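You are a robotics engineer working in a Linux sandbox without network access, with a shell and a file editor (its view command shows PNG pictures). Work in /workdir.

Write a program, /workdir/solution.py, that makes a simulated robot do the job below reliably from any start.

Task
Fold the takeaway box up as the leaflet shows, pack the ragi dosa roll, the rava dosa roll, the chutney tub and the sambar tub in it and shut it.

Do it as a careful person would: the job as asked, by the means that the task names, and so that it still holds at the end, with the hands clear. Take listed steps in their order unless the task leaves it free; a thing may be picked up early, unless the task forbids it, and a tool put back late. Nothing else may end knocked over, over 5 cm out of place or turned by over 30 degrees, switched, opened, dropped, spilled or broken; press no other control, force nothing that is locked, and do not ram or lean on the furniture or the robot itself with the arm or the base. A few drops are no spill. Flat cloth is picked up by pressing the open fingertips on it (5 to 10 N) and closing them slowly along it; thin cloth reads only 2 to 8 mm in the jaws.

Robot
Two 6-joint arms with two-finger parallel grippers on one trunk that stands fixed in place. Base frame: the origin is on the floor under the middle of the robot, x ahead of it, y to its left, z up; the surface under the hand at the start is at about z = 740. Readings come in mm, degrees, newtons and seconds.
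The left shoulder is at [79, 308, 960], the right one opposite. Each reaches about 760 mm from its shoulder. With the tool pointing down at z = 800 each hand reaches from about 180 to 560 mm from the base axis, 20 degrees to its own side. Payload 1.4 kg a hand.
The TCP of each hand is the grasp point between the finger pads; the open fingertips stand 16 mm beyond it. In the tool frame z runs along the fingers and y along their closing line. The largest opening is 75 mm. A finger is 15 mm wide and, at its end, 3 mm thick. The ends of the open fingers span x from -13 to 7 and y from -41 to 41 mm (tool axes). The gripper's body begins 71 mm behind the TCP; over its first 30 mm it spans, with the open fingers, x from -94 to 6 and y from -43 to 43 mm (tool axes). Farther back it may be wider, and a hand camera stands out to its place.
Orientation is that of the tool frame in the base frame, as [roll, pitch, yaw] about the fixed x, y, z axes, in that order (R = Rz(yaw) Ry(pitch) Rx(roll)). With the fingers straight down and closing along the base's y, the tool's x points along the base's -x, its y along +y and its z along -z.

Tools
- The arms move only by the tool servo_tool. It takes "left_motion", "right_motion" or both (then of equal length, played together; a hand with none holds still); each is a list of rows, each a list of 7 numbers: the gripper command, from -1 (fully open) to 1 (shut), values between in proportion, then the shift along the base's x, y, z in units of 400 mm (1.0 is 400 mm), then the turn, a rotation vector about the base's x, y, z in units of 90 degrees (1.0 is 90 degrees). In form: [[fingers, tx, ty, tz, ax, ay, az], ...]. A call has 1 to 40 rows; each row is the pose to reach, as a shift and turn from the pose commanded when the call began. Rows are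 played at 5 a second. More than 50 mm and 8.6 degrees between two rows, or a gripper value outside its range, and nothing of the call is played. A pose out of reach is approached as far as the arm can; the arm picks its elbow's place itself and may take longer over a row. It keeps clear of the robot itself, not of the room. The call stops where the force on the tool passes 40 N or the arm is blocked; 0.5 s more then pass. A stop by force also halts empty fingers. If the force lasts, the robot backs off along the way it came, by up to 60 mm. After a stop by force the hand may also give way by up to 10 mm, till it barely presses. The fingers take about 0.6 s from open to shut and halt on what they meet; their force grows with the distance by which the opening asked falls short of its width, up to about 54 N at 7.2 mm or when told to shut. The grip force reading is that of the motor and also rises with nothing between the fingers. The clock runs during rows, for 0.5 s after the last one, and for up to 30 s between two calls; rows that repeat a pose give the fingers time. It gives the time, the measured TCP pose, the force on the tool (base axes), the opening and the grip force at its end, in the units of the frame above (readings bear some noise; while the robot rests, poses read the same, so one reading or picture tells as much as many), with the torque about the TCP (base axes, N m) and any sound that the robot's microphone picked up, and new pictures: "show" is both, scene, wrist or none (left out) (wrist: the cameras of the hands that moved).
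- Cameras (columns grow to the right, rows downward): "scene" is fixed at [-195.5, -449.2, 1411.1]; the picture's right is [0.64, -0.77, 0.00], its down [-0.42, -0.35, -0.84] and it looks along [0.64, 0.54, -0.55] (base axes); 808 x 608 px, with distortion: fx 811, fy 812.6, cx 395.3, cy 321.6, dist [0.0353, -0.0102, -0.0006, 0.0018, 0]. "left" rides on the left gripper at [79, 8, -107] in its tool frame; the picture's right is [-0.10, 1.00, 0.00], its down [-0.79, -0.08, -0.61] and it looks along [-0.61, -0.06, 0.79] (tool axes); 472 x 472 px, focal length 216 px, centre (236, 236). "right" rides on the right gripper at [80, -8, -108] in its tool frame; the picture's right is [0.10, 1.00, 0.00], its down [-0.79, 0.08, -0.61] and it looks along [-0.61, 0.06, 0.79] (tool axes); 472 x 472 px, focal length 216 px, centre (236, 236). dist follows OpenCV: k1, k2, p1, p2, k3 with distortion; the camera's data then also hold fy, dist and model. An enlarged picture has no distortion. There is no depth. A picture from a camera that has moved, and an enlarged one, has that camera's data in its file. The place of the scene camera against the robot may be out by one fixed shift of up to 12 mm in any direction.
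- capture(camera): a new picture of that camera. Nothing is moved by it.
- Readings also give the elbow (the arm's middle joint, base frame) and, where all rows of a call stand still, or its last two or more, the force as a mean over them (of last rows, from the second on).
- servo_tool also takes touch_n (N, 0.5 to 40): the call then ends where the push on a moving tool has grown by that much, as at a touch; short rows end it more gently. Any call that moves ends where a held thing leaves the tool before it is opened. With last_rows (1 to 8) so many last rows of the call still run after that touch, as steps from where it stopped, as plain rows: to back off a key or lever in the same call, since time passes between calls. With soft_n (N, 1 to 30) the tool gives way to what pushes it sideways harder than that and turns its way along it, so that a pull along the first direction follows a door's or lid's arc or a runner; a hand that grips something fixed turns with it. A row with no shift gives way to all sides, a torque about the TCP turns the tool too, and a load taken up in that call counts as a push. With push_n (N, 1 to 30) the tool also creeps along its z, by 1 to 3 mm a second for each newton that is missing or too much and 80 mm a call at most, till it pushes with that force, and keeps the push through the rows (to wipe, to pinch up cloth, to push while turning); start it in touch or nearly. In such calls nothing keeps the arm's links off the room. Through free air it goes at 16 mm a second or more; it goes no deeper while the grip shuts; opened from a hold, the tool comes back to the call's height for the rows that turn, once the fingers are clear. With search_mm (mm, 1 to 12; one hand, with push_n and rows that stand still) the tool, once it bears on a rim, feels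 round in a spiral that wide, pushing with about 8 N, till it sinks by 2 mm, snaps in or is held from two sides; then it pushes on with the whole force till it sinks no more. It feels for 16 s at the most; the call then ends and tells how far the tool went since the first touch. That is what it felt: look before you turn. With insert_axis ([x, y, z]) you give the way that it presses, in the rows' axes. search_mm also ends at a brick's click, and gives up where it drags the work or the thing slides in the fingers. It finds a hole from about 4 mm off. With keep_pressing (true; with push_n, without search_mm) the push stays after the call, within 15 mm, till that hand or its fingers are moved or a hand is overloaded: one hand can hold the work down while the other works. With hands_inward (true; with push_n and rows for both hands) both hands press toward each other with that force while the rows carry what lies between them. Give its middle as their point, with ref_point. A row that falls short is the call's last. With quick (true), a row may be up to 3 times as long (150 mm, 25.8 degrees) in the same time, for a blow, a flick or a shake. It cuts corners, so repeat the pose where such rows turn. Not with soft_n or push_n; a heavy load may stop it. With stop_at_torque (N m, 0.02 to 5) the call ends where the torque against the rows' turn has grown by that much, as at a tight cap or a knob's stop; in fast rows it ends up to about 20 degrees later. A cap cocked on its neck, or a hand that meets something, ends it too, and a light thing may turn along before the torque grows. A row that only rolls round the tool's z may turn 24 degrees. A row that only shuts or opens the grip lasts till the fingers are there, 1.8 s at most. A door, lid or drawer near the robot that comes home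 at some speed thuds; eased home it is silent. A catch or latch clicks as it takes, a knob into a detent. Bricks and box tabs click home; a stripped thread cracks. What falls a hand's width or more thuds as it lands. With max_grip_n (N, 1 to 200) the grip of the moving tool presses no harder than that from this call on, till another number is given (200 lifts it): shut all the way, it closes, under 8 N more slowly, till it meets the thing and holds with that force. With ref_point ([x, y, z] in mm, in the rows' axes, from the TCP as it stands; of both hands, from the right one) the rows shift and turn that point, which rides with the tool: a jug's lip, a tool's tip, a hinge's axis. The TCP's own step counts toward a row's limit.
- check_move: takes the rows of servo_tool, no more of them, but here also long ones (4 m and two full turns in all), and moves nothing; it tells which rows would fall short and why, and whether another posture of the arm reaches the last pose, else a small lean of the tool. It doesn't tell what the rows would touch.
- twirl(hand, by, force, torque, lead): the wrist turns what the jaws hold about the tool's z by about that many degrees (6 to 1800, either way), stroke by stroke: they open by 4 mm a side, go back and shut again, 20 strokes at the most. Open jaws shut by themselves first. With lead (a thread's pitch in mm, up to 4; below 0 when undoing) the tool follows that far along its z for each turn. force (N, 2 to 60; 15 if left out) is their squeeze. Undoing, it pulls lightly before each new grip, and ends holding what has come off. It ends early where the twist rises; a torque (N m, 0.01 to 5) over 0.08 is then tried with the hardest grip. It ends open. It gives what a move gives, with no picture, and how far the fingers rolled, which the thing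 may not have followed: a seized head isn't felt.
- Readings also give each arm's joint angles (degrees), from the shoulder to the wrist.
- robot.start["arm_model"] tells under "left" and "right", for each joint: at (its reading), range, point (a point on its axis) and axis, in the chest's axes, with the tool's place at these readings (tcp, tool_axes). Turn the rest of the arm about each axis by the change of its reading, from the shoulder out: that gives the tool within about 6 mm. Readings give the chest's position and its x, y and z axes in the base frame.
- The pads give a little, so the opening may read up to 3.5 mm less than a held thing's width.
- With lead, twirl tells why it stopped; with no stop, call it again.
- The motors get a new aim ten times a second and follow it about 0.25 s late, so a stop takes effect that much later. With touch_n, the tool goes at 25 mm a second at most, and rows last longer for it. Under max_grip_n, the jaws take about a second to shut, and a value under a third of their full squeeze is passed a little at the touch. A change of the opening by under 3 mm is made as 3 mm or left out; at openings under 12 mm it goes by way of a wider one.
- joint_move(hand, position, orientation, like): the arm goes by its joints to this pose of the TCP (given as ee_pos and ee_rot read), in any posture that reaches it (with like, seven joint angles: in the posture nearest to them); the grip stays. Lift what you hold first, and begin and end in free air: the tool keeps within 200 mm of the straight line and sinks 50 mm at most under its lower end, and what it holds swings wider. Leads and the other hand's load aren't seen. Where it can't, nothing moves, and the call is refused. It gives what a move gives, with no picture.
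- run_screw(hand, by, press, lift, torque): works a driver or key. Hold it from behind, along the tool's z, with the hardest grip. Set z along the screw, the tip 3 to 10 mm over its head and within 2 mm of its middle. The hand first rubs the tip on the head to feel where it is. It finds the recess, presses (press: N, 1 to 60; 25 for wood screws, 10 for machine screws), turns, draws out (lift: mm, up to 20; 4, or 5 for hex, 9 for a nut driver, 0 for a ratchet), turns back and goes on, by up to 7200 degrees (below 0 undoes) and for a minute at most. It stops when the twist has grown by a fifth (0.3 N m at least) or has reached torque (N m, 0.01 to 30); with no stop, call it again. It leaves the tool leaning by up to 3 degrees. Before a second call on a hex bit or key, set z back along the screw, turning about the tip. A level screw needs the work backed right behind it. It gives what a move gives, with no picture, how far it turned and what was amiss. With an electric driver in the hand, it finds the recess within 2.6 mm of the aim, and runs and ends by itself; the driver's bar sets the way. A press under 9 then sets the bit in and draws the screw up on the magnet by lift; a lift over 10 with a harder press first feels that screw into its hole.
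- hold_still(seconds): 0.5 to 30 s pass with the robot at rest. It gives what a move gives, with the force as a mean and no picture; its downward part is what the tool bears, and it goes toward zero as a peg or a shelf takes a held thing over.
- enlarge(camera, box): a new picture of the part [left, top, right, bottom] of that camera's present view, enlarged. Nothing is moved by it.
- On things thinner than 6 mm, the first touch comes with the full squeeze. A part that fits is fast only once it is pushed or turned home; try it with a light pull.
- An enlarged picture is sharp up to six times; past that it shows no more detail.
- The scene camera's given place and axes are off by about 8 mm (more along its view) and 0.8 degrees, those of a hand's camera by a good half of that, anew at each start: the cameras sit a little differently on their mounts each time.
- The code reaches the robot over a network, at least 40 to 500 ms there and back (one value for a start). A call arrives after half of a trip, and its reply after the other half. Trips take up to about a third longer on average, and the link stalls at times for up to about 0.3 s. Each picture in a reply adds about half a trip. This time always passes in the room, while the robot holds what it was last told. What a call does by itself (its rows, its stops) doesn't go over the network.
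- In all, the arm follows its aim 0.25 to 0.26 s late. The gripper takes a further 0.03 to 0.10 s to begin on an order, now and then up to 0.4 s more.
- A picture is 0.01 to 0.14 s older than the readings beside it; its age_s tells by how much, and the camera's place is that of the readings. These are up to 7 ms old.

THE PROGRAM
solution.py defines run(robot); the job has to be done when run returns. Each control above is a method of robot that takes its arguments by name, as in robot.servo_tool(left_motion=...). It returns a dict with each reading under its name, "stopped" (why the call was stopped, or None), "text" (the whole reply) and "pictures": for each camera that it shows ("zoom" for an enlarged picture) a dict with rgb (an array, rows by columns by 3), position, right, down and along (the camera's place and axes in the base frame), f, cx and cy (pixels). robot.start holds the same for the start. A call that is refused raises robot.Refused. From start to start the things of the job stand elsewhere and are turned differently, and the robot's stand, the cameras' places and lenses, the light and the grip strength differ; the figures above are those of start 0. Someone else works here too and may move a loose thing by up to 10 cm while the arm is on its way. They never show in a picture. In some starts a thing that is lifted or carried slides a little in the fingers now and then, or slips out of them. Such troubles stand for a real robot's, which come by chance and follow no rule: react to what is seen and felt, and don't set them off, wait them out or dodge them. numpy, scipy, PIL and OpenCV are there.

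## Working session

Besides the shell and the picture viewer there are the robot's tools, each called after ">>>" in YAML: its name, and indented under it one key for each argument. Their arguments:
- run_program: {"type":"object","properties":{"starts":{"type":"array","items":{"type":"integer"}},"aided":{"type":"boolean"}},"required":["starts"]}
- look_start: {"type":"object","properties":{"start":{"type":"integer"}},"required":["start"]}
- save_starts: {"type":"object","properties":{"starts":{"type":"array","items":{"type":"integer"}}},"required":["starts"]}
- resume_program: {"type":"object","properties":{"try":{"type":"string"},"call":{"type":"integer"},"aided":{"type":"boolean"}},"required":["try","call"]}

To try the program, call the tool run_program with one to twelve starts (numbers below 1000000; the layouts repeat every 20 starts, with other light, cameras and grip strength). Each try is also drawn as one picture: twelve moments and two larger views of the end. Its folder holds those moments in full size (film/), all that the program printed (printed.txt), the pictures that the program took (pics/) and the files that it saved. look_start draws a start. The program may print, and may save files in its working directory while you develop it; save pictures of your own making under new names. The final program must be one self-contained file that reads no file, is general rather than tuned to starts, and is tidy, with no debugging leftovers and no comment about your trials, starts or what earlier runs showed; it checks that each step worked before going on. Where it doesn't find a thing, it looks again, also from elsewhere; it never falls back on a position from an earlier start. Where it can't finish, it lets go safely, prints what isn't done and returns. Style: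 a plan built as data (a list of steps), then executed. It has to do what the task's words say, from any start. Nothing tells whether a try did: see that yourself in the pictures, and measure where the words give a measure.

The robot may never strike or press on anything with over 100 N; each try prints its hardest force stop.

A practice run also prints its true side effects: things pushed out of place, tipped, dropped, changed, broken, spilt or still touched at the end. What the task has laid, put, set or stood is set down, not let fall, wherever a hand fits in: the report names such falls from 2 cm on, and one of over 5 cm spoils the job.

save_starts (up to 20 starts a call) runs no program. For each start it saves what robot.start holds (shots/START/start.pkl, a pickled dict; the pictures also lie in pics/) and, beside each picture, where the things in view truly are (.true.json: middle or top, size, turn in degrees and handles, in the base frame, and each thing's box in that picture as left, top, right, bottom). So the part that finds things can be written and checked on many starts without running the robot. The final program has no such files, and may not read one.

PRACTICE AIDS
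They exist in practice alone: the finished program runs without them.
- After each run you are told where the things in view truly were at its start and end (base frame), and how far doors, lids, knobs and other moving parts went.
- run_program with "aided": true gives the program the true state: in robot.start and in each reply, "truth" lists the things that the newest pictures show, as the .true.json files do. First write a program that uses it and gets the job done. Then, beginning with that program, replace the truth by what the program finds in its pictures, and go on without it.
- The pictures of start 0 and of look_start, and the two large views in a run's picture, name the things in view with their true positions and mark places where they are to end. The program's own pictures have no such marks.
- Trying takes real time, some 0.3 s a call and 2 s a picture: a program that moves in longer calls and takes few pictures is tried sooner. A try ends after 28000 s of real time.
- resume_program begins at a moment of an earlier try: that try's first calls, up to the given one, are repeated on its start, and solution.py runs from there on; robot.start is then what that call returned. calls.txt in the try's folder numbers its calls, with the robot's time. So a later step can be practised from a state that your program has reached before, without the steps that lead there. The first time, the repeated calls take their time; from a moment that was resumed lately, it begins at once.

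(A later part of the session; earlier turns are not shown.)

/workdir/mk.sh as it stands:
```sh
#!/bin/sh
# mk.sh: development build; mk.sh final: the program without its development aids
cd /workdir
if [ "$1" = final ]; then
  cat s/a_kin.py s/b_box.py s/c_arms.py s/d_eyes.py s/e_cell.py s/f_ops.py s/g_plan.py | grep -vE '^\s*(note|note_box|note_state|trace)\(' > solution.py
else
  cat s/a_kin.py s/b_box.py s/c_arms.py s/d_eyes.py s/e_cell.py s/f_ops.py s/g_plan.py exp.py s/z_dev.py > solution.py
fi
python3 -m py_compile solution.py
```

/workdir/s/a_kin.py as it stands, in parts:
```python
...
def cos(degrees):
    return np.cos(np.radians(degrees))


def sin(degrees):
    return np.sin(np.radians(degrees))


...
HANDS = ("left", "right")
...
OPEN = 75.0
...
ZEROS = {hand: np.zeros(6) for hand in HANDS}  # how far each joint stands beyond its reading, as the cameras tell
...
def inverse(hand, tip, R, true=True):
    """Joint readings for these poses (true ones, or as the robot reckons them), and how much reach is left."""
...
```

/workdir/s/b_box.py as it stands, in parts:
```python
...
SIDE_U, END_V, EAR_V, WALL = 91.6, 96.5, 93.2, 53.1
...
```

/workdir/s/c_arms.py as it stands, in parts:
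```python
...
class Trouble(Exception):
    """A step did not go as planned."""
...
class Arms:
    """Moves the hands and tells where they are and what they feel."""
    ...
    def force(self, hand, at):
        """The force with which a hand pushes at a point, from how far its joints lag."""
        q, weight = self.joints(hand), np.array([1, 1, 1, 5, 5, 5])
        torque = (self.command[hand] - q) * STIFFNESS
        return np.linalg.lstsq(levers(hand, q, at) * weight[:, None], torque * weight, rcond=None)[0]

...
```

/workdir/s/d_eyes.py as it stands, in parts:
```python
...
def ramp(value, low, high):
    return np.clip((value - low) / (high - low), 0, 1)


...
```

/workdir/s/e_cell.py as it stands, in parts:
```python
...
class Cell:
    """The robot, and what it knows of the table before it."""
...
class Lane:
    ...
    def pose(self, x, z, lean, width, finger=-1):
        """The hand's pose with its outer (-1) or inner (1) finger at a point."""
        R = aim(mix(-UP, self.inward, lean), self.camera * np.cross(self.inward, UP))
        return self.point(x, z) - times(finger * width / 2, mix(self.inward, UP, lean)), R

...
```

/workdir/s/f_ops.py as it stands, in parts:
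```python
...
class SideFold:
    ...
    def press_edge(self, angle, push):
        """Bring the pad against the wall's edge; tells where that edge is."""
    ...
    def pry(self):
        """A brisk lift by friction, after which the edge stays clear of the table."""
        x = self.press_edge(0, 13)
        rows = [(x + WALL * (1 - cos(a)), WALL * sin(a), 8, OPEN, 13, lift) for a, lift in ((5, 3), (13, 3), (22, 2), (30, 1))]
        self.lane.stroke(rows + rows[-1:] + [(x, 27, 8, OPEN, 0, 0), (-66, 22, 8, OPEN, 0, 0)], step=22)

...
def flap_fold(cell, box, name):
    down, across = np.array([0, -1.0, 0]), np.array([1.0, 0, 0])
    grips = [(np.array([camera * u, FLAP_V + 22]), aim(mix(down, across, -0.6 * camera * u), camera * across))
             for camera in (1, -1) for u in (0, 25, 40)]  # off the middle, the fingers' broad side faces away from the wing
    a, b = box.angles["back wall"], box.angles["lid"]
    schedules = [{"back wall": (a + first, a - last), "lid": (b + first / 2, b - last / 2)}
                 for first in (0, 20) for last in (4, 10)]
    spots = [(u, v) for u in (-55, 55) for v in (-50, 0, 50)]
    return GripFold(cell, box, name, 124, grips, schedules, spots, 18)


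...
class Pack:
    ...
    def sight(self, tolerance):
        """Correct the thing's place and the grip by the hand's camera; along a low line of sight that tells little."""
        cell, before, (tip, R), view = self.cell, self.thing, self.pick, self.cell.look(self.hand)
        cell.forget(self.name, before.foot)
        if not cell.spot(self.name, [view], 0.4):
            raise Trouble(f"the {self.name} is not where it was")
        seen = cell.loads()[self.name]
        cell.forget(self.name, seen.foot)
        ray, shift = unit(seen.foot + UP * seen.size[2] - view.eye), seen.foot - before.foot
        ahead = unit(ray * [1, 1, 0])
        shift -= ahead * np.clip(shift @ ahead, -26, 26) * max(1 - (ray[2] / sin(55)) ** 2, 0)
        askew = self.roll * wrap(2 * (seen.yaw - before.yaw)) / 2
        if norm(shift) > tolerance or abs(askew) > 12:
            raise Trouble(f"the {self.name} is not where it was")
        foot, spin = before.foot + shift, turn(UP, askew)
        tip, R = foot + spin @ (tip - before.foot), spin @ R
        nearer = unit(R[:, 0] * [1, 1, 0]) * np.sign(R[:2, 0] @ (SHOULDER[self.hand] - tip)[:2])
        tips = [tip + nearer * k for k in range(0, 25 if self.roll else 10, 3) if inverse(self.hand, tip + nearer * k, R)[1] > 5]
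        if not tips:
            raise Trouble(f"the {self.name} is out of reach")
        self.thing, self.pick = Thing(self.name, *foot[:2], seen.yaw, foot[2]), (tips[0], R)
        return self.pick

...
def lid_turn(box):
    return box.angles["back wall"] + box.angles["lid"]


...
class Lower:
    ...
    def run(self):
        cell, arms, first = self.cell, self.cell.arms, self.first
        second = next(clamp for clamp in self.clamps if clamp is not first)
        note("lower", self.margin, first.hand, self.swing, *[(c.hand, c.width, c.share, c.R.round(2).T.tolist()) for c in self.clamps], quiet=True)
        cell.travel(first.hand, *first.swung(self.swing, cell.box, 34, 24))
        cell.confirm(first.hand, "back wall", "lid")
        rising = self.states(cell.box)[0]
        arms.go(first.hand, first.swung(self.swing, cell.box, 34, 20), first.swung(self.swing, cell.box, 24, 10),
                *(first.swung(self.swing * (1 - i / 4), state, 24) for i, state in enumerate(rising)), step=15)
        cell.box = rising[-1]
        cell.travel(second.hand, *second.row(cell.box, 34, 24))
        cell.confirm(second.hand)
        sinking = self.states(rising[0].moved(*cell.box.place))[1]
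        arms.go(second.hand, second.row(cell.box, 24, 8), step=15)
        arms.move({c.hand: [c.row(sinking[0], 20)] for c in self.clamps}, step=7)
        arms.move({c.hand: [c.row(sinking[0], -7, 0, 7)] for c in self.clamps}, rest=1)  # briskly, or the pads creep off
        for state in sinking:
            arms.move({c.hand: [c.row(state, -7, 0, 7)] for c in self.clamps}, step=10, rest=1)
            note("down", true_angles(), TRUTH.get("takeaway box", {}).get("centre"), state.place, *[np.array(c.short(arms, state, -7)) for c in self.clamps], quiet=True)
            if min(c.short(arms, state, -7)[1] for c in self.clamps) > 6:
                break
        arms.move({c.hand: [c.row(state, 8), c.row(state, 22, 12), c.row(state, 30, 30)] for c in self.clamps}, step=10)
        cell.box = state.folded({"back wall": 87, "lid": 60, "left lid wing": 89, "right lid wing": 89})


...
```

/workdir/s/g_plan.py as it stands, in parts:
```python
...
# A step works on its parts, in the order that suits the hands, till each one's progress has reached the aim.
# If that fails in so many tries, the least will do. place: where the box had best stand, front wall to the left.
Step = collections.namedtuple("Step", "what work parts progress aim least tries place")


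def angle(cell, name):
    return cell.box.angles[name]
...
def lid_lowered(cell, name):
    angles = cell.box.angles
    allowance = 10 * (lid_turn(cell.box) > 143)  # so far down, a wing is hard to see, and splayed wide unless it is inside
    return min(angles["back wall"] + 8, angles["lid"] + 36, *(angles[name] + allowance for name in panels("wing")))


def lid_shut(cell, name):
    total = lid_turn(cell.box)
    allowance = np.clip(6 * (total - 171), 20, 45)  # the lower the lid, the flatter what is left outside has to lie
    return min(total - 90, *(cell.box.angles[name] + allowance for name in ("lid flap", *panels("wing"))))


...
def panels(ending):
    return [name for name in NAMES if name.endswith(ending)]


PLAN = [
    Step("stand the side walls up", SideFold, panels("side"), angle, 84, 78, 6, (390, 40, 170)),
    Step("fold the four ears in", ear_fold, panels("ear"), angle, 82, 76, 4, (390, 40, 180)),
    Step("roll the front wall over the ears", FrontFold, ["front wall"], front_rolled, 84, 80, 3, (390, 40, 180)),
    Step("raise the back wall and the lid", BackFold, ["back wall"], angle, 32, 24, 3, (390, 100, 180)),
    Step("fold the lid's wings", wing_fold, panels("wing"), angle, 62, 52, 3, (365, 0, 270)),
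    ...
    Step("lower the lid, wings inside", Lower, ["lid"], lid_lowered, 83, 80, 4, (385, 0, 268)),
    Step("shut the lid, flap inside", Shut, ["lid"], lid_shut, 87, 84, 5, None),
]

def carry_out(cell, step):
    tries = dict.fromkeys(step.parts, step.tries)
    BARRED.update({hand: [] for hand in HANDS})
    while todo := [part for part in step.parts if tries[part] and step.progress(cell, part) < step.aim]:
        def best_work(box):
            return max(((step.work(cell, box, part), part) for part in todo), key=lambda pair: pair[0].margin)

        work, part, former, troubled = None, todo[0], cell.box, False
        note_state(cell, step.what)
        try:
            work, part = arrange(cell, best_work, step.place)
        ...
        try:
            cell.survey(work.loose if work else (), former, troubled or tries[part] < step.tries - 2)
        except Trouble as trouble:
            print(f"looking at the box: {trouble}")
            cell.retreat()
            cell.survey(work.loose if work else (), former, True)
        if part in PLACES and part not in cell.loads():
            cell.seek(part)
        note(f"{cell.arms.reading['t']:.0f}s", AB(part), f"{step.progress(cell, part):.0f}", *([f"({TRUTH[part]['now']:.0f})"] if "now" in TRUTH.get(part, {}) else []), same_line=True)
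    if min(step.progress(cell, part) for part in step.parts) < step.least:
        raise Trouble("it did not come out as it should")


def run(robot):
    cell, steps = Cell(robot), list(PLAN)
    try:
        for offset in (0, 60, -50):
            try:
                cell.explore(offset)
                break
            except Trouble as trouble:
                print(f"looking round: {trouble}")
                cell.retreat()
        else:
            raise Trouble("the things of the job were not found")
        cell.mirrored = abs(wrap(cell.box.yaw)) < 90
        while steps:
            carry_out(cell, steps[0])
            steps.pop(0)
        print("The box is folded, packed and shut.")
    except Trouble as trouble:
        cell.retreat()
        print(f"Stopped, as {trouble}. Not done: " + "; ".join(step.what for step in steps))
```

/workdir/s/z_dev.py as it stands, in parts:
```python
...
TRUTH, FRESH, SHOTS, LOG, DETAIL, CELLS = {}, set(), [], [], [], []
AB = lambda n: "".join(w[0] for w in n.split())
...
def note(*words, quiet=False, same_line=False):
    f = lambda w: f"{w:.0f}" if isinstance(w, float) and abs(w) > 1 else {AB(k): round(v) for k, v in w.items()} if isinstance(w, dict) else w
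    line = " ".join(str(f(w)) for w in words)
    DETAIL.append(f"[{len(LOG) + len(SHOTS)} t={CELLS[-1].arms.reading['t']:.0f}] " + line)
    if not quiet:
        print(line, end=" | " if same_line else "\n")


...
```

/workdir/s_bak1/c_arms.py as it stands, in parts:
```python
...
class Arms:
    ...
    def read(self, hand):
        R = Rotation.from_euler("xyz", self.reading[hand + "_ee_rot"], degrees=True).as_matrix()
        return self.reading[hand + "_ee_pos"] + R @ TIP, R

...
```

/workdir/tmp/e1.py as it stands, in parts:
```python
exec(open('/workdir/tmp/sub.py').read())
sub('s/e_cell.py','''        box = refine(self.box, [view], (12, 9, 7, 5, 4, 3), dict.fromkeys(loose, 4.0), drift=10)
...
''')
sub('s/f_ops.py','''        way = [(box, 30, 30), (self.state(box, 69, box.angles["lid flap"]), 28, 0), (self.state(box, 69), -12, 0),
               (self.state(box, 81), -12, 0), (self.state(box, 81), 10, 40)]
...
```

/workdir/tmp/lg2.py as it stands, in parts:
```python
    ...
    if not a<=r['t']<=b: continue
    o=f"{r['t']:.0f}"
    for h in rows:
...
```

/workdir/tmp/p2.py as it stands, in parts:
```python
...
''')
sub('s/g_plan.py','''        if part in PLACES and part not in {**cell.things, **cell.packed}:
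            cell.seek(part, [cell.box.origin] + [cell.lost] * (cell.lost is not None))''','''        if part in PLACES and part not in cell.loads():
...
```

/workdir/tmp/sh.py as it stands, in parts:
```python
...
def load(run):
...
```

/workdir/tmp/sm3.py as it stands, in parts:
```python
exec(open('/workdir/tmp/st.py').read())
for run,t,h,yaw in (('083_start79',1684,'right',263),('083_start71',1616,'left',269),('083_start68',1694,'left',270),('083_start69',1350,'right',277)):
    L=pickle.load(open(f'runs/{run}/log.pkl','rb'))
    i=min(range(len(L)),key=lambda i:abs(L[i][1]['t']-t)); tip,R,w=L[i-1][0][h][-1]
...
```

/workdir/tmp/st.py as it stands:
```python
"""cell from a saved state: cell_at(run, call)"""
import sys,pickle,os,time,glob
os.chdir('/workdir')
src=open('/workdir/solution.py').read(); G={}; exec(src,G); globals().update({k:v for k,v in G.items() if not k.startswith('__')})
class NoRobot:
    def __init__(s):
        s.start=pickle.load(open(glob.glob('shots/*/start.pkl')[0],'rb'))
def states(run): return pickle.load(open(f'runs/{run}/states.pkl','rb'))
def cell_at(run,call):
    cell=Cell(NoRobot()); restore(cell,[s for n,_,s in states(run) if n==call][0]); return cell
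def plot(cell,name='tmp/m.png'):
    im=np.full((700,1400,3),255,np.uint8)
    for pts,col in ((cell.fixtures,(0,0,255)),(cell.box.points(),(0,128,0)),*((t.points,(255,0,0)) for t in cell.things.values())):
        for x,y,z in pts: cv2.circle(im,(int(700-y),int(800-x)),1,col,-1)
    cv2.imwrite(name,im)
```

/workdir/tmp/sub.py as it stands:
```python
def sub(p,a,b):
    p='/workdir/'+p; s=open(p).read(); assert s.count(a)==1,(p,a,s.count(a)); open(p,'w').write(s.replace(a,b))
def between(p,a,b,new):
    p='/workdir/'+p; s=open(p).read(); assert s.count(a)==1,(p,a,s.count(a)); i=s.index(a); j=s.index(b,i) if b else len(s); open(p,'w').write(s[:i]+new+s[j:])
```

View /workdir/tmp/m.png

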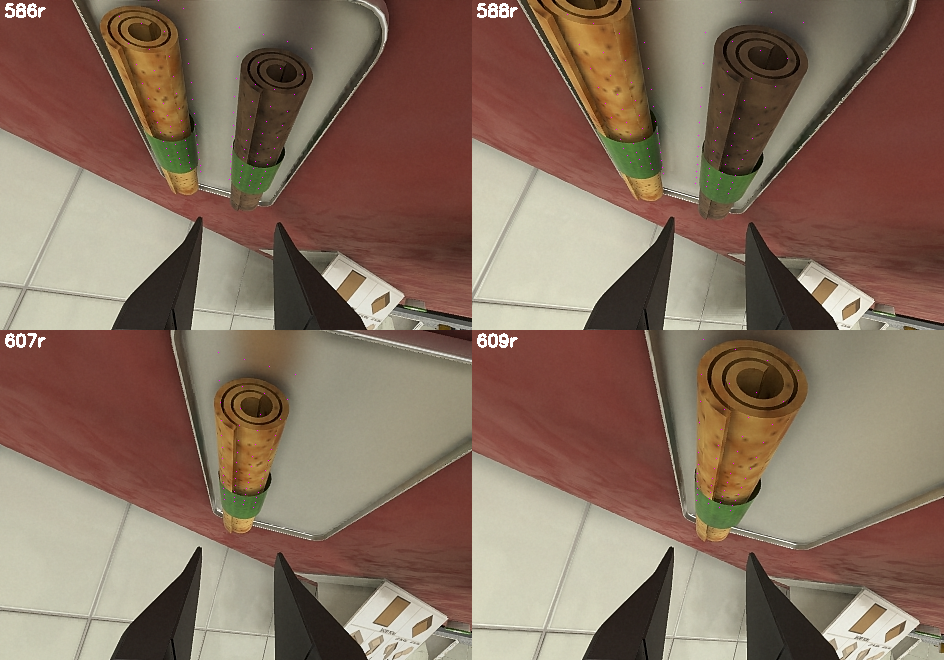

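```bash
cd /workdir && cat > tmp/lg3.py <<'E'
exec(open('/workdir/tmp/st.py').read())
run=sys.argv[1]; spans=np.array(sys.argv[2:],float).reshape(-1,2)
L=pickle.load(open(f'runs/{run}/log.pkl','rb'))
S=states(run)
for h in HANDS: ZEROS[h][:]=S[-1][2]['zeros'][h]
A=Arms.__new__(Arms); A.bias={h:np.zeros(3) for h in HANDS}; A.command={}
for rows,r in L:
    A.reading=r
    for h in rows: A.command[h]=inverse(h,*rows[h][-1][:2])[0]
    if not any(a<=r['t']<=b for a,b in spans): continue
    o=f"{r['t']:.0f}"
    for h in rows:
        p,R=A.pose(h); o+=f" {h[0]} cmd{rows[h][-1][0].round().astype(int)} at{p.round().astype(int)} f{A.force(h,p).round().astype(int)} w{r[h+'_width']:.0f} g{r[h+'_finger_force']:.1f}"
        if len(rows)==1: o+=f" z{R[:,2]} y{R[:,1]}"
    for t in r.get('truth',[]):
        if 'roll' in t['name'] or 'tub' in t['name'] or t['name']=='takeaway box':
            o+=f" {t['name'][:3]}{np.round(t['centre']).astype(int)}"+(f"/{t['tilt']}" if t['tilt'] else '')
    print(o.replace('  ',' ').replace('[ ','['),(r['stopped'] or '')[:50],r.get('heard','') or '')
E
python3 tmp/lg3.py 083_start72 1337 1346 1381 1390 1413 1432
```

```text
1338 l cmd[406 33 821] at[406 31 822] f[0 0 -1] w55 g6.6 z[0. -0.5 -0.8] y[1. 0. 0.] tak[377 -19 741] rag[371 -74 755] rav[376 -26 755] chu[412 26 830]/1 sam[352 560 754]  
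1340 l cmd[407 32 763] at[408 29 765] f[0 0 -2] w55 g6.8 z[0. -0.5 -0.8] y[1. 0. 0.] tak[377 -19 741] rag[371 -74 755] rav[376 -26 755] chu[414 25 773]/1 sam[352 560 754]  
1341 l cmd[407 32 751] at[408 32 753] f[0 -1 -3] w55 g6.5 z[0. -0.5 -0.8] y[1. 0. 0.] tak[377 -19 741] rag[371 -74 755] rav[376 -26 755] chu[414 26 761]/1 sam[352 560 754]  
1343 l cmd[407 32 751] at[408 32 752] f[0 -1 -2] w64 g0.0 z[0. -0.5 -0.8] y[1. 0. 0.] tak[377 -19 741] rag[371 -74 755] rav[376 -26 755] chu[414 26 757] sam[352 560 754]  
1344 l cmd[407 32 821] at[408 33 822] f[0 -1 -1] w64 g0.0 z[0. -0.5 -0.8] y[1. 0. 0.] tak[377 -19 741] rag[371 -74 755] rav[376 -26 755] chu[414 26 757] sam[352 560 754]  
1382 l cmd[332 30 821] at[330 32 821] f[0 0 0] w54 g7.3 z[0. -0. -1.] y[0.9 -0.5 0. ] tak[377 -19 741] rag[371 -74 755] rav[376 -26 755] chu[414 26 757] sam[336 26 825]/1  
1383 l cmd[335 32 763] at[331 34 767] f[2 1 -7] w54 g8.2 z[0. -0. -1.] y[0.9 -0.5 0. ] tak[377 -19 741] rag[371 -74 755] rav[376 -26 755] chu[414 26 757] sam[337 29 771]/1  
1385 l cmd[335 32 751] at[336 32 758] f[1 1 -9] w54 g7.2 z[0. -0. -1.] y[0.9 -0.5 0. ] tak[377 -19 741] rag[371 -74 755] rav[376 -26 755] chu[414 26 757] sam[343 29 762]/1  
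1387 l cmd[335 32 751] at[336 32 758] f[1 1 -9] w64 g0.1 z[0. -0. -1.] y[0.9 -0.5 0. ] tak[373 -17 741] rag[368 -73 755] rav[373 -25 755] chu[412 27 757] sam[341 29 757]  
1388 l cmd[335 32 821] at[333 31 825] f[2 1 -6] w64 g0.1 z[0. 0. -1.] y[0.9 -0.5 0. ] tak[373 -17 741] rag[368 -73 755] rav[373 -25 755] chu[411 27 757] sam[341 29 757]  
1416 l cmd[444 79 910] at[440 79 911] f[0 0 -1] w52 g0.2 z[-0.1 -0.6 -0.8] y[-0.4 0.7 -0.6] tak[373 -17 741] rag[368 -73 755] rav[373 -25 755] chu[411 27 757] sam[341 29 757]  
1418 r cmd[471 -116 917] at[473 -117 918] f[-1 1 -1] w52 g0.1 z[-0.1 0.6 -0.8] y[0.3 0.8 0.6] tak[373 -17 741] rag[368 -73 755] rav[373 -25 755] chu[411 27 757] sam[341 29 757]  
1420 r cmd[456 -105 912] at[457 -105 912] f[-1 0 0] w52 g0.2 z[-0.1 0.6 -0.8] y[0.3 0.8 0.6] tak[373 -17 741] rag[368 -73 755] rav[373 -25 755] chu[411 27 757] sam[341 29 757]  
1420 l cmd[446 76 910] at[446 77 914] f[0 -2 -3] w52 g0.0 r cmd[451 -101 910] at[452 -101 909] f[-1 0 0] w52 g0.1 tak[373 -17 741] rag[368 -73 755] rav[373 -25 755] chu[411 27 757] sam[341 29 757]  
1422 l cmd[447 35 919] at[447 55 911] f[0 -12 -4] w52 g3.2 r cmd[449 -60 919] at[455 -78 909] f[-1 10 -1] w52 g3.3 tak[373 -14 741] rag[369 -70 755] rav[373 -22 755] chu[411 30 757] sam[341 32 757]  
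1423 l cmd[447 35 919] at[446 55 911] f[0 -12 -4] w52 g2.6 r cmd[449 -60 919] at[455 -78 909] f[-1 10 -1] w52 g3.3 tak[373 -14 741] rag[369 -70 755] rav[373 -22 755] chu[411 30 757] sam[341 32 757]  
1424 l cmd[409 35 912] at[408 54 900] f[0 -11 -2] w52 g2.8 r cmd[411 -62 912] at[416 -79 899] f[-1 8 1] w52 g2.9 tak[372 -14 741] rag[368 -69 755] rav[372 -22 755] chu[410 31 757] sam[340 33 757]  
1426 l cmd[381 34 898] at[382 47 890] f[0 -8 -2] w52 g1.5 r cmd[383 -63 897] at[386 -76 887] f[-1 7 0] w52 g1.6 tak[364 -16 741] rag[359 -72 755] rav[364 -24 755] chu[403 29 757] sam[332 31 757]  
1428 l cmd[359 34 879] at[363 42 880] f[0 -11 -7] w52 g1.3 r cmd[361 -64 879] at[366 -71 878] f[-1 8 -6] w52 g0.7 tak[358 -16 741] rag[343 -77 755] rav[359 -25 755] chu[393 29 757] sam[326 30 757]  
1429 l cmd[345 33 861] at[353 34 868] f[-1 -9 -9] w52 g1.1 r cmd[347 -65 860] at[357 -66 865] f[-2 6 -7] w52 g0.4 tak[358 -16 741] rag[343 -77 755] rav[359 -24 755] chu[388 31 757] sam[326 30 757]  
1431 l cmd[336 33 844] at[339 32 851] f[0 -8 -8] w52 g0.9 r cmd[338 -65 843] at[345 -63 850] f[-1 3 -6] w52 g0.3 tak[357 -16 741] rag[343 -76 755] rav[358 -24 755] chu[387 32 757] sam[325 30 757]  
```

```bash
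cd /workdir && sed -n '336,345p;353,362p' runs/083_start72/detail.txt | cut -c1-230; for d in runs/083_* runs/082_*; do echo $d $(grep -m1 -A1 "\] lower" $d/detail.txt | tail -1 | grep -o " bw=[^ ]* l=[^ ]*") : $(grep -A9 -m1 "\] lower" $d/detail.txt | grep down | grep -o " bw=[0-9]*\| l=[0-9]*" | tr -d '\n') $(grep -c "\] lower" $d/detail.txt); done
```

```text
[691 t=1408] lower 25 left [-10   0  20] ('left', 52, 0.35, [[0.22, 0.74, 0.63], [-0.76, -0.28, 0.59], [0.61, -0.61, 0.5]]) ('right', 52, 0.35, [[-0.22, 0.74, 0.63], [-0.76, 0.28, -0.59], [-0.61, -0.61, 0.5]])
[693 t=1413] confirm [367. -15. 271.] [-5.9  1.7  0.3] [0.78] [ 0.2 -0.1 -0.1 -0.5  0.2 -3.1] fw=91 wt=89 iw=89 bw=33 l=44 lf=60 rs=93(89) rlw=75 rfe=92 rbe=87 ls=91 llw=70(75) lfe=90 lbe=83
[696 t=1418] confirm [370. -15. 272.] [-3.3  2.3  0.7] [0.9] [-0.6  0.4  0.  -0.2 -0.   0.4] fw=91 wt=89 iw=89 bw=58 l=51 lf=60 rs=93(89) rlw=75 rfe=92 rbe=87 ls=91 llw=70(75) lfe=90 lbe=83(87)
[700 t=1423] down bw=52 lbe=87 llw=110 ls=89 l=58 lf=60 rbe=87 rlw=107 rs=89 wt=89 [373.0, -14.0, 741.0] [369.7 -14.7 271.7] [6.5 1.8] [4.2 2.3]
[701 t=1424] down bw=65 lbe=99 llw=110 ls=89 l=60 lf=60 rbe=103 rlw=108 rs=89 wt=89 [372.0, -14.0, 741.0] [369.7 -14.7 271.7] [ 6.4 -1. ] [ 3.5 -0.2]
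[702 t=1426] down bw=69 lbe=112 llw=114 ls=91 l=60 lf=60 rbe=119 rlw=112 rs=92 wt=88 [364.0, -16.0, 741.0] [366.2 -14.8 271.7] [-0.3 -1.2] [0.4 0.4]
[703 t=1428] down bw=75 lbe=117 llw=124 ls=92 l=60 lf=60 rbe=94 rlw=123 rs=92 wt=88 [358.0, -16.0, 741.0] [362.8 -14.9 271.7] [-5.   2.4] [-5.3  4.3]
[704 t=1429] down lbe=123 llw=132 ls=92 l=62 lf=60 rbe=101 rfe=90 rlw=130 rs=92 wt=88 [358.0, -16.0, 741.0] [359.3 -15.  271.7] [-11.7   2.8] [-10.9   4.7]
[705 t=1431] down lfe=90 llw=146 ls=92 l=68 lf=60 rbe=96 rfe=90 rlw=142 rs=92 wt=88 [357.0, -16.0, 741.0] [355.8 -15.1 271.7] [-13.4   2.4] [-14.5   3.8]
[714 t=1453] survey [345. -14. 272.] [-11.2   4.   -0.3] [0.86, 0.92] fw=92 wt=89 iw=89 bw=41 l=46 lf=59 rs=95(91) rlw=82 rfe=93 rbe=86 ls=93 llw=83 lfe=89 lbe=83
[722 t=1474] lower 23 left [-10 -10  10] ('left', 52, 0.35, [[0.49, 0.66, 0.57], [-0.76, -0.0, 0.65], [0.43, -0.75, 0.5]]) ('right', 52, 0.35, [[-0.22, 0.74, 0.63], [-0.76, 0.28, -0.59], [-0.61, -0.61, 0.5]])
[724 t=1476] confirm [386.  -1. 268.] [-4.4  3.1  0.3] [0.9] [ 0.3 -0.  -0.  -0.1  0.1 -2.2] fw=92 wt=89 iw=89 bw=43 l=44 lf=59 rs=95 rlw=82 rfe=93 rbe=86 ls=93 llw=83 lfe=89 lbe=83(88)
[727 t=1481] confirm [390.  -2. 268.] [-0.2  1.8  0.5] [0.91] [-0.5  0.1  0.  -0.4  0.1  0.1] fw=92 wt=89 iw=89 bw=58(55) l=50 lf=59 rs=95(89) rlw=82 rfe=93 rbe=86 ls=93 llw=83 lfe=89 lbe=83(88)
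[731 t=1486] down bw=54 lbe=88 llw=132 ls=91 l=53 lf=60 rbe=88 rlw=110 rs=89 wt=88 [390.0, 3.0, 741.0] [389.8  -2.2 268.5] [-4.5  1.6] [-5.  -2.3]
[732 t=1488] down bw=66 lbe=89 llw=131 ls=91 l=53 lf=60 rbe=88 rlw=110 rs=89 wt=88 [389.0, 4.0, 741.0] [389.8  -2.2 268.5] [-6.8  0.4] [-4.4 -0.8]
[733 t=1489] down bw=72 lbe=89 llw=130 ls=91 l=57 lf=60 rbe=93 rlw=111 rs=90 wt=88 [388.0, 5.0, 741.0] [386.3  -2.1 268.5] [-8.7 -0.5] [-6.9 -2.2]
[734 t=1491] down lbe=89 lfe=90 llw=132 ls=91 l=58 lf=60 rbe=108 rlw=116 rs=92 wt=88 [388.0, 4.0, 741.0] [382.8  -2.  268.5] [-13.1   2.5] [-10.8   1.4]
[735 t=1493] down lfe=90 llw=136 ls=91 l=60 lf=60 rbe=106 rfe=90 rlw=126 rs=92 wt=88 [386.0, 5.0, 741.0] [379.3  -1.9 268.5] [-16.3   4.8] [-15.9   3.9]
[737 t=1495] down iw=91 lfe=90 llw=136 ls=92 l=66 lf=60 rfe=90 rlw=138 rs=92 wt=88 [385.0, 4.0, 742.0] [375.8  -1.8 268.5] [-17.6   3.1] [-16.9   2.3]
[746 t=1516] survey [372.   7. 269.] [-12.7   4.3   0.1] [0.92, 0.87] fw=94 wt=89 iw=89 bw=82 l=75 lf=60 rs=94 rlw=88 rfe=92 rbe=86(90) ls=93 llw=90 lfe=89 lbe=83(90)
runs/083_start61 bw=38 l=36 : bw=63 l=46 bw=73 l=48 bw=81 l=49 l=53 l=58 l=64 1
runs/083_start62 : 0
runs/083_start63 bw=41(46) l=40(37) : bw=63 l=45 bw=75 l=43 bw=81 l=47 l=52 l=57 l=63 1
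runs/083_start65 bw=44 l=39 : bw=63 l=45 bw=74 l=45 bw=82 l=47 l=52 l=58 l=64 1
runs/083_start67 bw=40 l=35 : bw=65 l=45 bw=75 l=46 bw=83 l=48 l=50 l=57 l=64 1
runs/083_start68 bw=44 l=35 : bw=62 l=47 bw=71 l=49 bw=79 l=50 l=52 l=56 l=63 1
runs/083_start69 bw=38 l=31 : bw=67 l=40 bw=73 l=46 bw=82 l=46 l=49 l=55 l=62 1
runs/083_start70 bw=42 l=31 : bw=64 l=45 bw=70 l=52 l=53 l=54 l=61 l=65 1
runs/083_start71 bw=42 l=31 : bw=68 l=39 bw=74 l=44 bw=82 l=45 l=47 l=54 l=62 1
runs/083_start72 bw=33 l=44 : bw=52 l=58 bw=65 l=60 bw=69 l=60 bw=75 l=60 l=62 l=68 2
runs/083_start78 bw=45 l=35 : bw=63 l=45 bw=72 l=47 bw=80 l=50 l=52 l=56 l=63 1
runs/083_start79 bw=42 l=32 : bw=64 l=45 bw=70 l=51 bw=78 l=53 l=54 l=58 l=64 1
runs/082_start40 bw=40 l=30 : bw=66 l=42 bw=71 l=47 bw=79 l=49 l=53 l=56 l=62 1
runs/082_start41 bw=36 l=39 : bw=59 l=49 bw=70 l=49 bw=77 l=52 l=57 l=61 l=66 1
runs/082_start44 bw=41 l=33 : bw=67 l=44 bw=76 l=46 l=46 l=49 l=56 l=62 1
runs/082_start45 : 0
runs/082_start46 bw=40 l=31 : bw=68 l=39 bw=74 l=43 bw=82 l=45 l=48 l=54 l=60 1
runs/082_start48 bw=37(41) l=39(36) : bw=63 l=46 bw=70 l=47 bw=79 l=48 l=53 l=58 l=64 1
runs/082_start49 bw=41 l=29 : bw=67 l=40 bw=73 l=45 bw=81 l=47 l=50 l=56 l=62 1
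runs/082_start50 : 0
runs/082_start52 : 0
runs/082_start53 bw=43 l=33 : bw=65 l=44 bw=73 l=46 bw=81 l=48 l=50 l=55 l=62 1
runs/082_start55 bw=40 l=31 : bw=66 l=42 bw=72 l=47 bw=81 l=48 l=50 l=55 l=62 1
runs/082_start57 bw=40 l=30 : bw=66 l=43 bw=74 l=47 bw=82 l=48 l=49 l=57 l=64 1
```

```bash
cd /workdir && for n in 72 61 70; do echo == $n; grep "survey\|lid wing \|lid flap \|  top" runs/083_start$n/detail.txt | awk '/bw=[2-9]/{f=1} f' | head -11 | sed -E 's/ (fw|wt|iw|rs|ls|rfe|lfe|lbe|rbe)=[-0-9()]*//g; s/\[[^]]*\] \[[^]]*\] \[[^]]*\]//' | cut -c1-200; done; grep "   lane" runs/083_start72/detail.txt | tail -17 | sed -E 's/ (fw|wt|iw|rs|ls|rfe|lfe)=[-0-9()]*//g'; for d in runs/083_* runs/082_*; do echo -n "$(grep survey $d/detail.txt | grep -m1 -o " bw=[2-9][^ ]* l=[^ ]*"),"; done
```

```text
== 72
[501 t=948] survey  bw=50 l=43 rlw=-3
[501 t=948] arrange left lid wing [394.7 106.4 179.5] 19 [365.   0. 270.]
[518 t=984] left lid wing left {'bw': 50, 'l': 43, 'llw': 11} {'bw': 50, 'l': 43, 'llw': 139} 19 llw=11
[520 t=994]   top 2 llw=136 l=41 lf=-28
[532 t=1023] survey  bw=49 l=39 lf=-4 rlw=-3 llw=72
[532 t=1023] arrange right lid wing [365.6   1.  270.2] 19 [365. -20. 270.]
[549 t=1060] right lid wing right {'bw': 49, 'l': 39, 'rlw': 11} {'bw': 49, 'l': 39, 'rlw': 139} 19 l=41 lf=-12 rlw=10
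[551 t=1069]   top 3 l=29 lf=-22 rlw=132
[563 t=1100] survey  bw=46 l=32 lf=-5 rlw=77(73) llw=75
[563 t=1100] arrange lid flap [367.9 -14.3 271.9] 18 None
[572 t=1120] lid flap right {'bw': 66, 'l': 42, 'lf': 9} {'bw': 39, 'l': 28, 'lf': 113} 14 l=59 lf=7 rlw=73
== 61
[440 t=761] survey  bw=45 l=37
[440 t=761] arrange left lid wing [396.3 113.8 179.9] 21 [345.   0. 270.]
[457 t=802] left lid wing left {'bw': 59, 'l': 44, 'llw': -3} {'bw': 70, 'l': 49, 'llw': 77} 21 llw=-2 l=47 lf=-10
[459 t=808]   top 2 llw=76 l=53 lf=-17
[471 t=835] survey  bw=45 l=35 llw=43
[471 t=835] arrange right lid wing [344.4   1.5 269.4] 19 None
[480 t=856] right lid wing right {'bw': 59, 'l': 42, 'rlw': 13} {'bw': 72, 'l': 48, 'rlw': 93} 15 l=44 lf=-16 rlw=11
[482 t=863]   top 2 l=49 lf=-24 rlw=90
[494 t=892] survey  bw=46 l=33 rlw=48 llw=44(40)
[494 t=892] arrange right lid wing [347.5   0.2 269. ] 17 [365.   0. 260.]
[511 t=925] right lid wing right {'bw': 46, 'l': 33, 'rlw': 48} {'bw': 63, 'l': 42, 'rlw': 136} 17 l=36 lf=-10 rlw=48
== 70
[432 t=906] survey  bw=45 l=29 lf=-8(-11)
[432 t=906] arrange left lid wing [395.5 106.9 178.3] 17 [405.   0. 280.]
[450 t=957] left lid wing left {'bw': 59, 'l': 36, 'llw': 14} {'bw': 65, 'l': 39, 'llw': 150} 17 bw=60 llw=13 l=34 lf=-9
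[452 t=967]   top 3 bw=70 llw=139 l=31 lf=-24
[464 t=1000] survey  bw=41 l=29 lf=-9 llw=78
[464 t=1000] arrange right lid wing [402.6   5.2 280. ] 16 [385.   0. 260.]
[481 t=1037] right lid wing right {'bw': 55, 'l': 36, 'rlw': 1} {'bw': 74, 'l': 46, 'rlw': 129} 16 l=38 lf=-13
[483 t=1047]   top 2 l=43 lf=-15 rlw=128
[495 t=1079] survey  bw=42 l=28 lf=-10 rlw=72 llw=79
[495 t=1079] arrange lid flap [388.9  -6.7 259.6] 15 [405.  60. 290.]
[512 t=1133] lid flap left {'bw': 62, 'l': 38, 'lf': 4} {'bw': 32, 'l': 23, 'lf': 124} 15 llw=77 l=48 lf=3
[471 t=901]    lane -193,112 F3,-0
[472 t=904]    lane -52,192 F5,-1
[473 t=905]    lane -59,182 F5,-1 bw=7 l=5
[474 t=906]    lane -64,163 F4,-0 bw=22 lbe=81 l=9
[475 t=907]    lane -65,131 F2,1 bw=27 lbe=82 l=28
[476 t=908]    lane -60,102 F7,-1 bw=49 lbe=86 l=23
[477 t=909]    lane -37,111 F4,-1 bw=63 lbe=88 l=22 rbe=88
[478 t=910]    lane -15,113 F4,-1 bw=76 lbe=89 l=22 rbe=89
[479 t=911]    lane 8,114 F2,-0 bw=89 lbe=90 l=21 rbe=90
[480 t=913]    lane 47,158 F1,2 l=30
[481 t=914]    lane 66,150 F6,-3 l=40 lf=-2
[485 t=919]    lane 83,131 F1,-2 bw=90 l=51
[486 t=920]    lane 91,112 F0,-2 bw=90 l=62
[487 t=921]    lane 95,99 F2,-6 bw=90 l=69 lf=-13
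[488 t=922]    lane 95,78 F1,-4 bw=90 llw=-3 l=82
[489 t=924]    lane 78,123 F-1,2 bw=82 l=62
[491 t=929]    lane -131,186 F-2,2 l=46
 bw=45 l=37,, bw=46 l=35, bw=44 l=37, bw=45 l=37, bw=48 l=30(34), bw=44 l=29, bw=45 l=29, bw=43 l=24, bw=50 l=43, bw=45 l=32, bw=42 l=38, bw=46 l=28, bw=45 l=42, bw=44 l=30,, bw=46 l=27, bw=42 l=40, bw=44 l=29, bw=46 l=35, bw=46 l=44, bw=44 l=30, bw=45 l=27(30), bw=37 l=27,
```

```bash
cd /workdir && for d in runs/083_* runs/082_*; do grep -A2 "\] lid flap " $d/detail.txt | sed -E 's/ (fw|wt|iw|rs|ls|rfe|lfe|lbe|rbe|llw|rlw)=[-0-9()]*//g; s/survey.*\]//; s/^\[[^]]*\]//; s/lid flap//' | tr -d "\n'" | tr -s ' ' | cut -c1-200; echo " ${d:14}"; done
```

```text
 left {bw: 70, l: 43, lf: -5} {bw: 44, l: 30, lf: 107} 19 bw=62 lf=-6 top 2 l=36 lf=108 bw=46 l=39 lf=56-- right {bw: 46, l: 39, lf: 56} {bw: 37, l: 35, lf: 112} 14 bw=44 l=41 lf=54 top 2 bw=33 l=41 l
 61
 62
 left {bw: 65, l: 45, lf: 10} {bw: 37, l: 31, lf: 114} 12 l=51 lf=8 top 2 l=36 lf=112 bw=40 l=43 lf=61
 63
 left {bw: 66, l: 44, lf: 9} {bw: 38, l: 30, lf: 113} 12 l=50 lf=8 top 2 l=34 lf=112 bw=44 l=40 lf=62
 65
 left {bw: 65, l: 45, lf: -7} {bw: 37, l: 31, lf: 113} 14 l=51 lf=-7 top 2 l=34 lf=113 bw=45 l=35 lf=63
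 67
 right {bw: 65, l: 45, lf: -1} {bw: 37, l: 30, lf: 119} 12 l=50 lf=-4 top 2 l=34 lf=118 bw=44 l=37 lf=64
 68
 left {bw: 59, l: 41, lf: 8} {bw: 29, l: 26, lf: 124} 19 l=47 lf=7 top 2 l=29 lf=123 bw=36 l=35 lf=69
 69
 left {bw: 62, l: 38, lf: 4} {bw: 32, l: 23, lf: 124} 15 l=48 lf=3 top 2 l=27 lf=123 bw=41 l=31 lf=71
 70
 left {bw: 62, l: 38, lf: 10} {bw: 38, l: 26, lf: 124} 14 l=41 lf=7 top 2 l=34 lf=119 bw=42 l=32 lf=66
 71
 right {bw: 66, l: 42, lf: 9} {bw: 39, l: 28, lf: 113} 14 l=59 lf=7 top 2 l=43 lf=112 bw=33 l=45 lf=64
 72
 right {bw: 66, l: 43, lf: 8} {bw: 38, l: 29, lf: 112} 15 l=50 lf=6 top 2 l=34 lf=110 bw=48 l=35 lf=60
 78
 left {bw: 60, l: 50, lf: -7} {bw: 32, l: 36, lf: 113} 14 l=53 lf=-8 top 2 l=34 lf=114 bw=39 l=34 lf=68
 79
 left {bw: 62, l: 38, lf: 6} {bw: 32, l: 23, lf: 124} 18 l=46 lf=4 top 2 l=28 lf=123 bw=39 l=32 lf=70
 40
 right {bw: 49, l: 36, lf: 9} {bw: 40, l: 32, lf: 105} 14 l=45 lf=6 top 2 l=41 lf=104 bw=34 l=45 lf=58-- left {bw: 34, l: 45, lf: 58} {bw: 25, l: 41, lf: 114} 17 l=43 lf=58 top 2 l=41 lf=114 bw=36 l=3
 41
 left {bw: 62, l: 40, lf: 1} {bw: 32, l: 25, lf: 124} 19 l=46 top 2 l=30 lf=122 bw=41 l=33 lf=67
 44
 45
 right {bw: 61, l: 39, lf: 10} {bw: 31, l: 24, lf: 124} 20 bw=57 l=45 lf=8 top 2 l=30 lf=122 bw=40 l=34 lf=67
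 46
 left {bw: 61, l: 44, lf: 11} {bw: 31, l: 29, lf: 124} 15 bw=55 l=51 lf=10 top 2 l=32 lf=124 bw=41 l=37 lf=66
 48
 right {bw: 61, l: 38, lf: 7} {bw: 31, l: 23, lf: 124} 15 l=43 lf=5 top 2 l=27 lf=122 bw=41 l=30 lf=68
 49
 left {bw: 64, l: 46, lf: 7} {bw: 34, l: 31, lf: 124} 15 l=51 lf=6 top 2 l=29 lf=125 bw=43 l=39 lf=69
 50
 left {bw: 46, l: 43, lf: 7} {bw: 38, l: 39, lf: 103} 16 bw=47 l=43 lf=6 top 2 bw=35 l=44 lf=100 bw=39 l=43 lf=56-- right {bw: 39, l: 43, lf: 56} {bw: 31, l: 39, lf: 112} 13 l=44 lf=54 top 2 l=47 lf=1
 52
 right {bw: 65, l: 40, lf: 4} {bw: 35, l: 25, lf: 124} 19 l=46 lf=2 top 2 l=30 lf=122 bw=44 l=34 lf=69
 53
 right {bw: 62, l: 38, lf: 6} {bw: 32, l: 23, lf: 124} 16 l=45 lf=4 top 2 l=30 lf=122 bw=40 l=33 lf=68
 55
 left {bw: 61, l: 40, lf: 7} {bw: 31, l: 25, lf: 124} 22 l=45 lf=7 top 2 l=24 lf=125 bw=41 l=31 lf=70
 57
```

```bash
cd /workdir && cat > tmp/e2.py <<'E'
exec(open('/workdir/tmp/sub.py').read())
sub('s/f_ops.py','''    schedules = [{"back wall": (a + first, a - last), "lid": (b + first / 2, b - last / 2)}
''','''    schedules = [{"back wall": (a + first, a + 7 - last), "lid": (b + first / 2, b - 7 - last / 2)}
''')
sub('s/f_ops.py','''        shift -= ahead * np.clip(shift @ ahead, -26, 26) * max(1 - (ray[2] / sin(55)) ** 2, 0)
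''','''        shift -= ahead * np.clip(shift @ ahead, -40, 40) * ramp(-ray[2], sin(58), sin(27))
''')
sub('s/g_plan.py','''# If that fails in so many tries, the least will do. place: where the box had best stand, front wall to the left.
Step = collections.namedtuple("Step", "what work parts progress aim least tries place")
''','''# If that fails in so many tries, the least will do. place: where the box had best stand, front wall to the left.
# needs: what has to last of the step before, which is otherwise done again.
Step = collections.namedtuple("Step", "what work parts progress aim least tries place needs", defaults=[lambda cell: True])
SETBACKS = 4  # how often the plan may go back a step
''')
sub('s/g_plan.py','''def lid_shut(cell, name):''','''def lid_stays_down(cell):
    return lid_turn(cell.box) > 160 or lid_lowered(cell, "lid") > 76


def lid_shut(cell, name):''')
sub('s/g_plan.py','''lid_shut, 87, 84, 5, None),''','''lid_shut, 87, 84, 5, None, lid_stays_down),''')
sub('s/g_plan.py','''panels("side"), angle, 84, 78, 6,''','''panels("side"), angle, 84, 78, 8,''')
sub('s/g_plan.py','''def carry_out(cell, step):
    tries''','''def carry_out(cell, step):
    """Do a step, looking at the box after each try; False if the step before it has come undone."""
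    tries''')
sub('s/g_plan.py','''        note(f"{cell.arms.reading['t']:.0f}s", AB(part), f"{step.progress(cell, part):.0f}", *([f"({TRUTH[part]['now']:.0f})"] if "now" in TRUTH.get(part, {}) else []), same_line=True)
    if min(step.progress(cell, part) for part in step.parts) < step.least:
        raise Trouble("it did not come out as it should")
''','''        note(f"{cell.arms.reading['t']:.0f}s", AB(part), f"{step.progress(cell, part):.0f}", *([f"({TRUTH[part]['now']:.0f})"] if "now" in TRUTH.get(part, {}) else []), same_line=True)
        if not step.needs(cell):
            return False
    if min(step.progress(cell, part) for part in step.parts) < step.least:
        raise Trouble("it did not come out as it should")
    return True
''')
sub('s/g_plan.py','''    cell, steps = Cell(robot), list(PLAN)
''','''    cell, done, setbacks = Cell(robot), 0, 0
''')
sub('s/g_plan.py','''        while steps:
            carry_out(cell, steps[0])
            steps.pop(0)
''','''        while done < len(PLAN):
            if carry_out(cell, PLAN[done]):
                done += 1
            else:
                done, setbacks = done - 1, setbacks + 1
                if setbacks > SETBACKS:
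                    raise Trouble("the work keeps coming undone")
''')
sub('s/g_plan.py','''step.what for step in steps))''','''step.what for step in PLAN[done:]))''')
E
python3 tmp/e2.py; grep -n "def ramp" -A2 s/d_eyes.py; cat tmp/mkexp.sh; cat tmp/sides.py; cat tmp/dry.sh
```

```text
15:def ramp(value, low, high):
16-    return np.clip((value - low) / (high - low), 0, 1)
17-
#!/bin/sh
# mkexp.sh RUN CALL FIRST_STEP [N_STEPS] : exp.py that goes on from a saved state
cat > /workdir/exp.py <<E


def run(robot):
    cell = Cell(robot)
    restore(cell, [s for n, _, s in pickle.load(open("/workdir/runs/$1/states.pkl", "rb")) if n == $2][0])
    try:
        for step in PLAN[$3:][:${4:-99}]:
            carry_out(cell, step)
    except Trouble as trouble:
        print("stopped", trouble)
        cell.retreat()
E
/workdir/mk.sh
import sys,re,glob
for f in sys.argv[1:]:
    L=open(f+'/detail.txt').read().split('\n'); cur=None
    for l in L:
        m=re.search(r'arrange (left|right) side (\[.*?\]) (\S+)',l)
        if m: cur=[f[-2:],m.group(1)[0]]; key=m.group(1)[0]+'s'; n=0; continue
        if cur is None: continue
        m=re.search(r'lane (-?\d+),(-?\d+) F(-?\d+),(-?\d+)',l)
        if m:
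            n+=1; a=re.search(r'\b'+key+r'=(-?\d+)',l)
            if 1<n<14: cur.append('%s,%s/%s,%s'%m.groups())
        m=re.search(r'\d+s [rl]s (-?\d+)',l)
        if m: print('OK ' if int(m.group(1))>80 else 'BAD',*cur); cur=None
#!/bin/bash
# dry.sh N... : dry runs on two cores
cd /workdir; export OMP_NUM_THREADS=1 OPENBLAS_NUM_THREADS=1
printf "%s\n" "$@" | xargs -P2 -I{} sh -c 'python3 tmp/fake.py {} > tmp/dry{}.txt 2>&1'
for i in "$@"; do grep -v "^peak" tmp/dry$i.txt | sed 's/ *LOW MARGIN \(.\)[a-z]* \(-[0-9]*\) \[[^]]*\]//g; s/Not done:.*//; s/The box is folded, packed and shut./OK/' | tr '\n' ' ' | cut -c1-650; echo; done
```

```bash
cd /workdir && python3 - <<'E'
exec(open('/workdir/tmp/sub.py').read())
sub('s/f_ops.py','''        x = self.press_edge(0, 13)
        rows = [(x + WALL * (1 - cos(a)), WALL * sin(a), 8, OPEN, 13, lift)''','''        push = (13, 16, 11)[self.cell.retries % 3]
        x = self.press_edge(0, push)
        rows = [(x + WALL * (1 - cos(a)), WALL * sin(a), 8, OPEN, push, lift)''')
E
: > exp.py; ./mk.sh && time tmp/dry.sh 0 5 8 17 2 11 19 12
```

```text
== 0 rs 24 ->370,100,158 | rs 18 | ls 14 ->350,100,160 |rfe 30 | lfe 29 | lfe 30 |lbe 22 | lbe 24 | rbe 16 ->390,240,180 | rbe 17 ->390,40,150 | fw 15 ->350,20,160 | fw 19 | fw 19 | bw 16 ->370,200,170 | rlw 17 ->365,0,260 | llw 14 ->365,-40,280 | lf 18 | rdr 25 | rdr 28 | ct 36 | st 30 | l 20 ->385,0,268 | l 18 | OK    calls 548 cpu 43 

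== 5 rs 32 | ls 15 ->350,60,170 |lbe 33 ->390,40,180 | lfe 31 | rfe 30 | rfe 30 | rbe 20 | rbe 24 | fw 32 | fw 32 | fw 32 | bw 26 ->390,100,180 | llw 14 ->365,0,280 | rlw 14 ->365,40,260 | lf 18 |rdr 25 | rdr 26 | ct 47 | st 25 | l 27 | l 18 | OK    calls 501 cpu 40 

== 8 ls 28 ->390,-40,17 | ls 33 | rs 15 ->350,-60,10 |rbe 33 ->390,-40,0 | rfe 31 | lfe 30 | lfe 30 | lbe 20 | lbe 24 | fw 24 ->390,-40,-10 | fw 28 | fw 28 | bw 26 ->390,-100,0 | llw 17 ->365,0,-80 | rlw 14 ->365,40,-100 | lf 18 |rdr 25 | rdr 28 | ct 44 | st 30 | l 20 ->385,0,-88 | l 18 | OK    calls 521 cpu 44 

== 17 ls 28 ->390,-60,20 | ls 32 | rs 15 ->350,-60,10 |rfe 32 | rbe 34 | lfe 19 | lfe 31 | lbe 16 ->390,-60,0 | lbe 25 | fw 30 | fw 30 | fw 30 | bw 20 | llw 17 ->365,0,-80 | rlw 18 ->365,40,-100 | lf 18 | rdr 25 | rdr 28 | ct 44 | st 30 | l 20 ->385,0,-88 | l 18 | OK    calls 506 cpu 41 

== 2 rs 26 ->390,-20,154 | rs 30 | ls 13 ->350,-40,190 |lbe 32 | lfe 34 | rbe 26 | rbe 26 | rfe 27 ->390,-20,180 | rfe 23 | fw 18 ->390,-20,170 | fw 22 | fw 22 | bw 24 ->390,100,180 | llw 14 ->365,0,280 | rlw 15 ->365,40,260 | lf 18 | rdr 25 | rdr 28 | ct 47 | st 30 | l 27 | l 18 | OK    calls 520 cpu 47 

== 11 ls 15 ->370,60,177 | ls 15 ->370,60,177 | ls 20 |rs 15 ->390,60,170 | lfe 32 | rfe 23 | rfe 34 | lbe 18 | rbe 16 ->390,40,180 | rbe 24 | fw 29 | fw 29 | fw 29 | bw 26 ->390,100,180 | rlw 14 ->365,0,260 | llw 14 ->365,-40,280 | lf 18 |rdr 25 | rdr 28 | ct 47 | st 30 | l 20 ->385,0,268 | l 18 | OK    calls 526 cpu 47 

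== 19 rs 17 ->390,100,174 | rs 17 | ls 15 ->350,100,170 |lfe 31 | lbe 26 | rfe 18 | rfe 29 | rbe 28 ->410,60,180 | rbe 21 | fw 29 | fw 29 | fw 29 | bw 15 | llw 14 ->365,0,280 | rlw 14 ->365,40,260 | lf 18 |rdr 25 | rdr 27 | ct 47 | st 30 | l 24 | l 18 | OK    calls 503 cpu 42 

== 12 rs 15 ->410,40,178 | rs 19 | ls 15 ->350,60,170 |lbe 33 ->390,40,180 | lfe 31 | rfe 30 | rfe 30 | rbe 20 | rbe 24 | fw 32 | fw 32 | fw 32 | bw 26 ->390,100,180 | rlw 17 ->365,0,260 | llw 15 ->365,-40,280 | lf 18 | rdr 32 | rdr 23 | ct 12 | st 30 | l 20 ->385,0,268 | l 18 | OK    calls 514 cpu 191 

real	5m23.716s
user	8m7.442s
sys	0m7.684s
```

```bash
cd /workdir && rm -rf s_bak8 && cp -r s s_bak8
```

```text
(no output)
```

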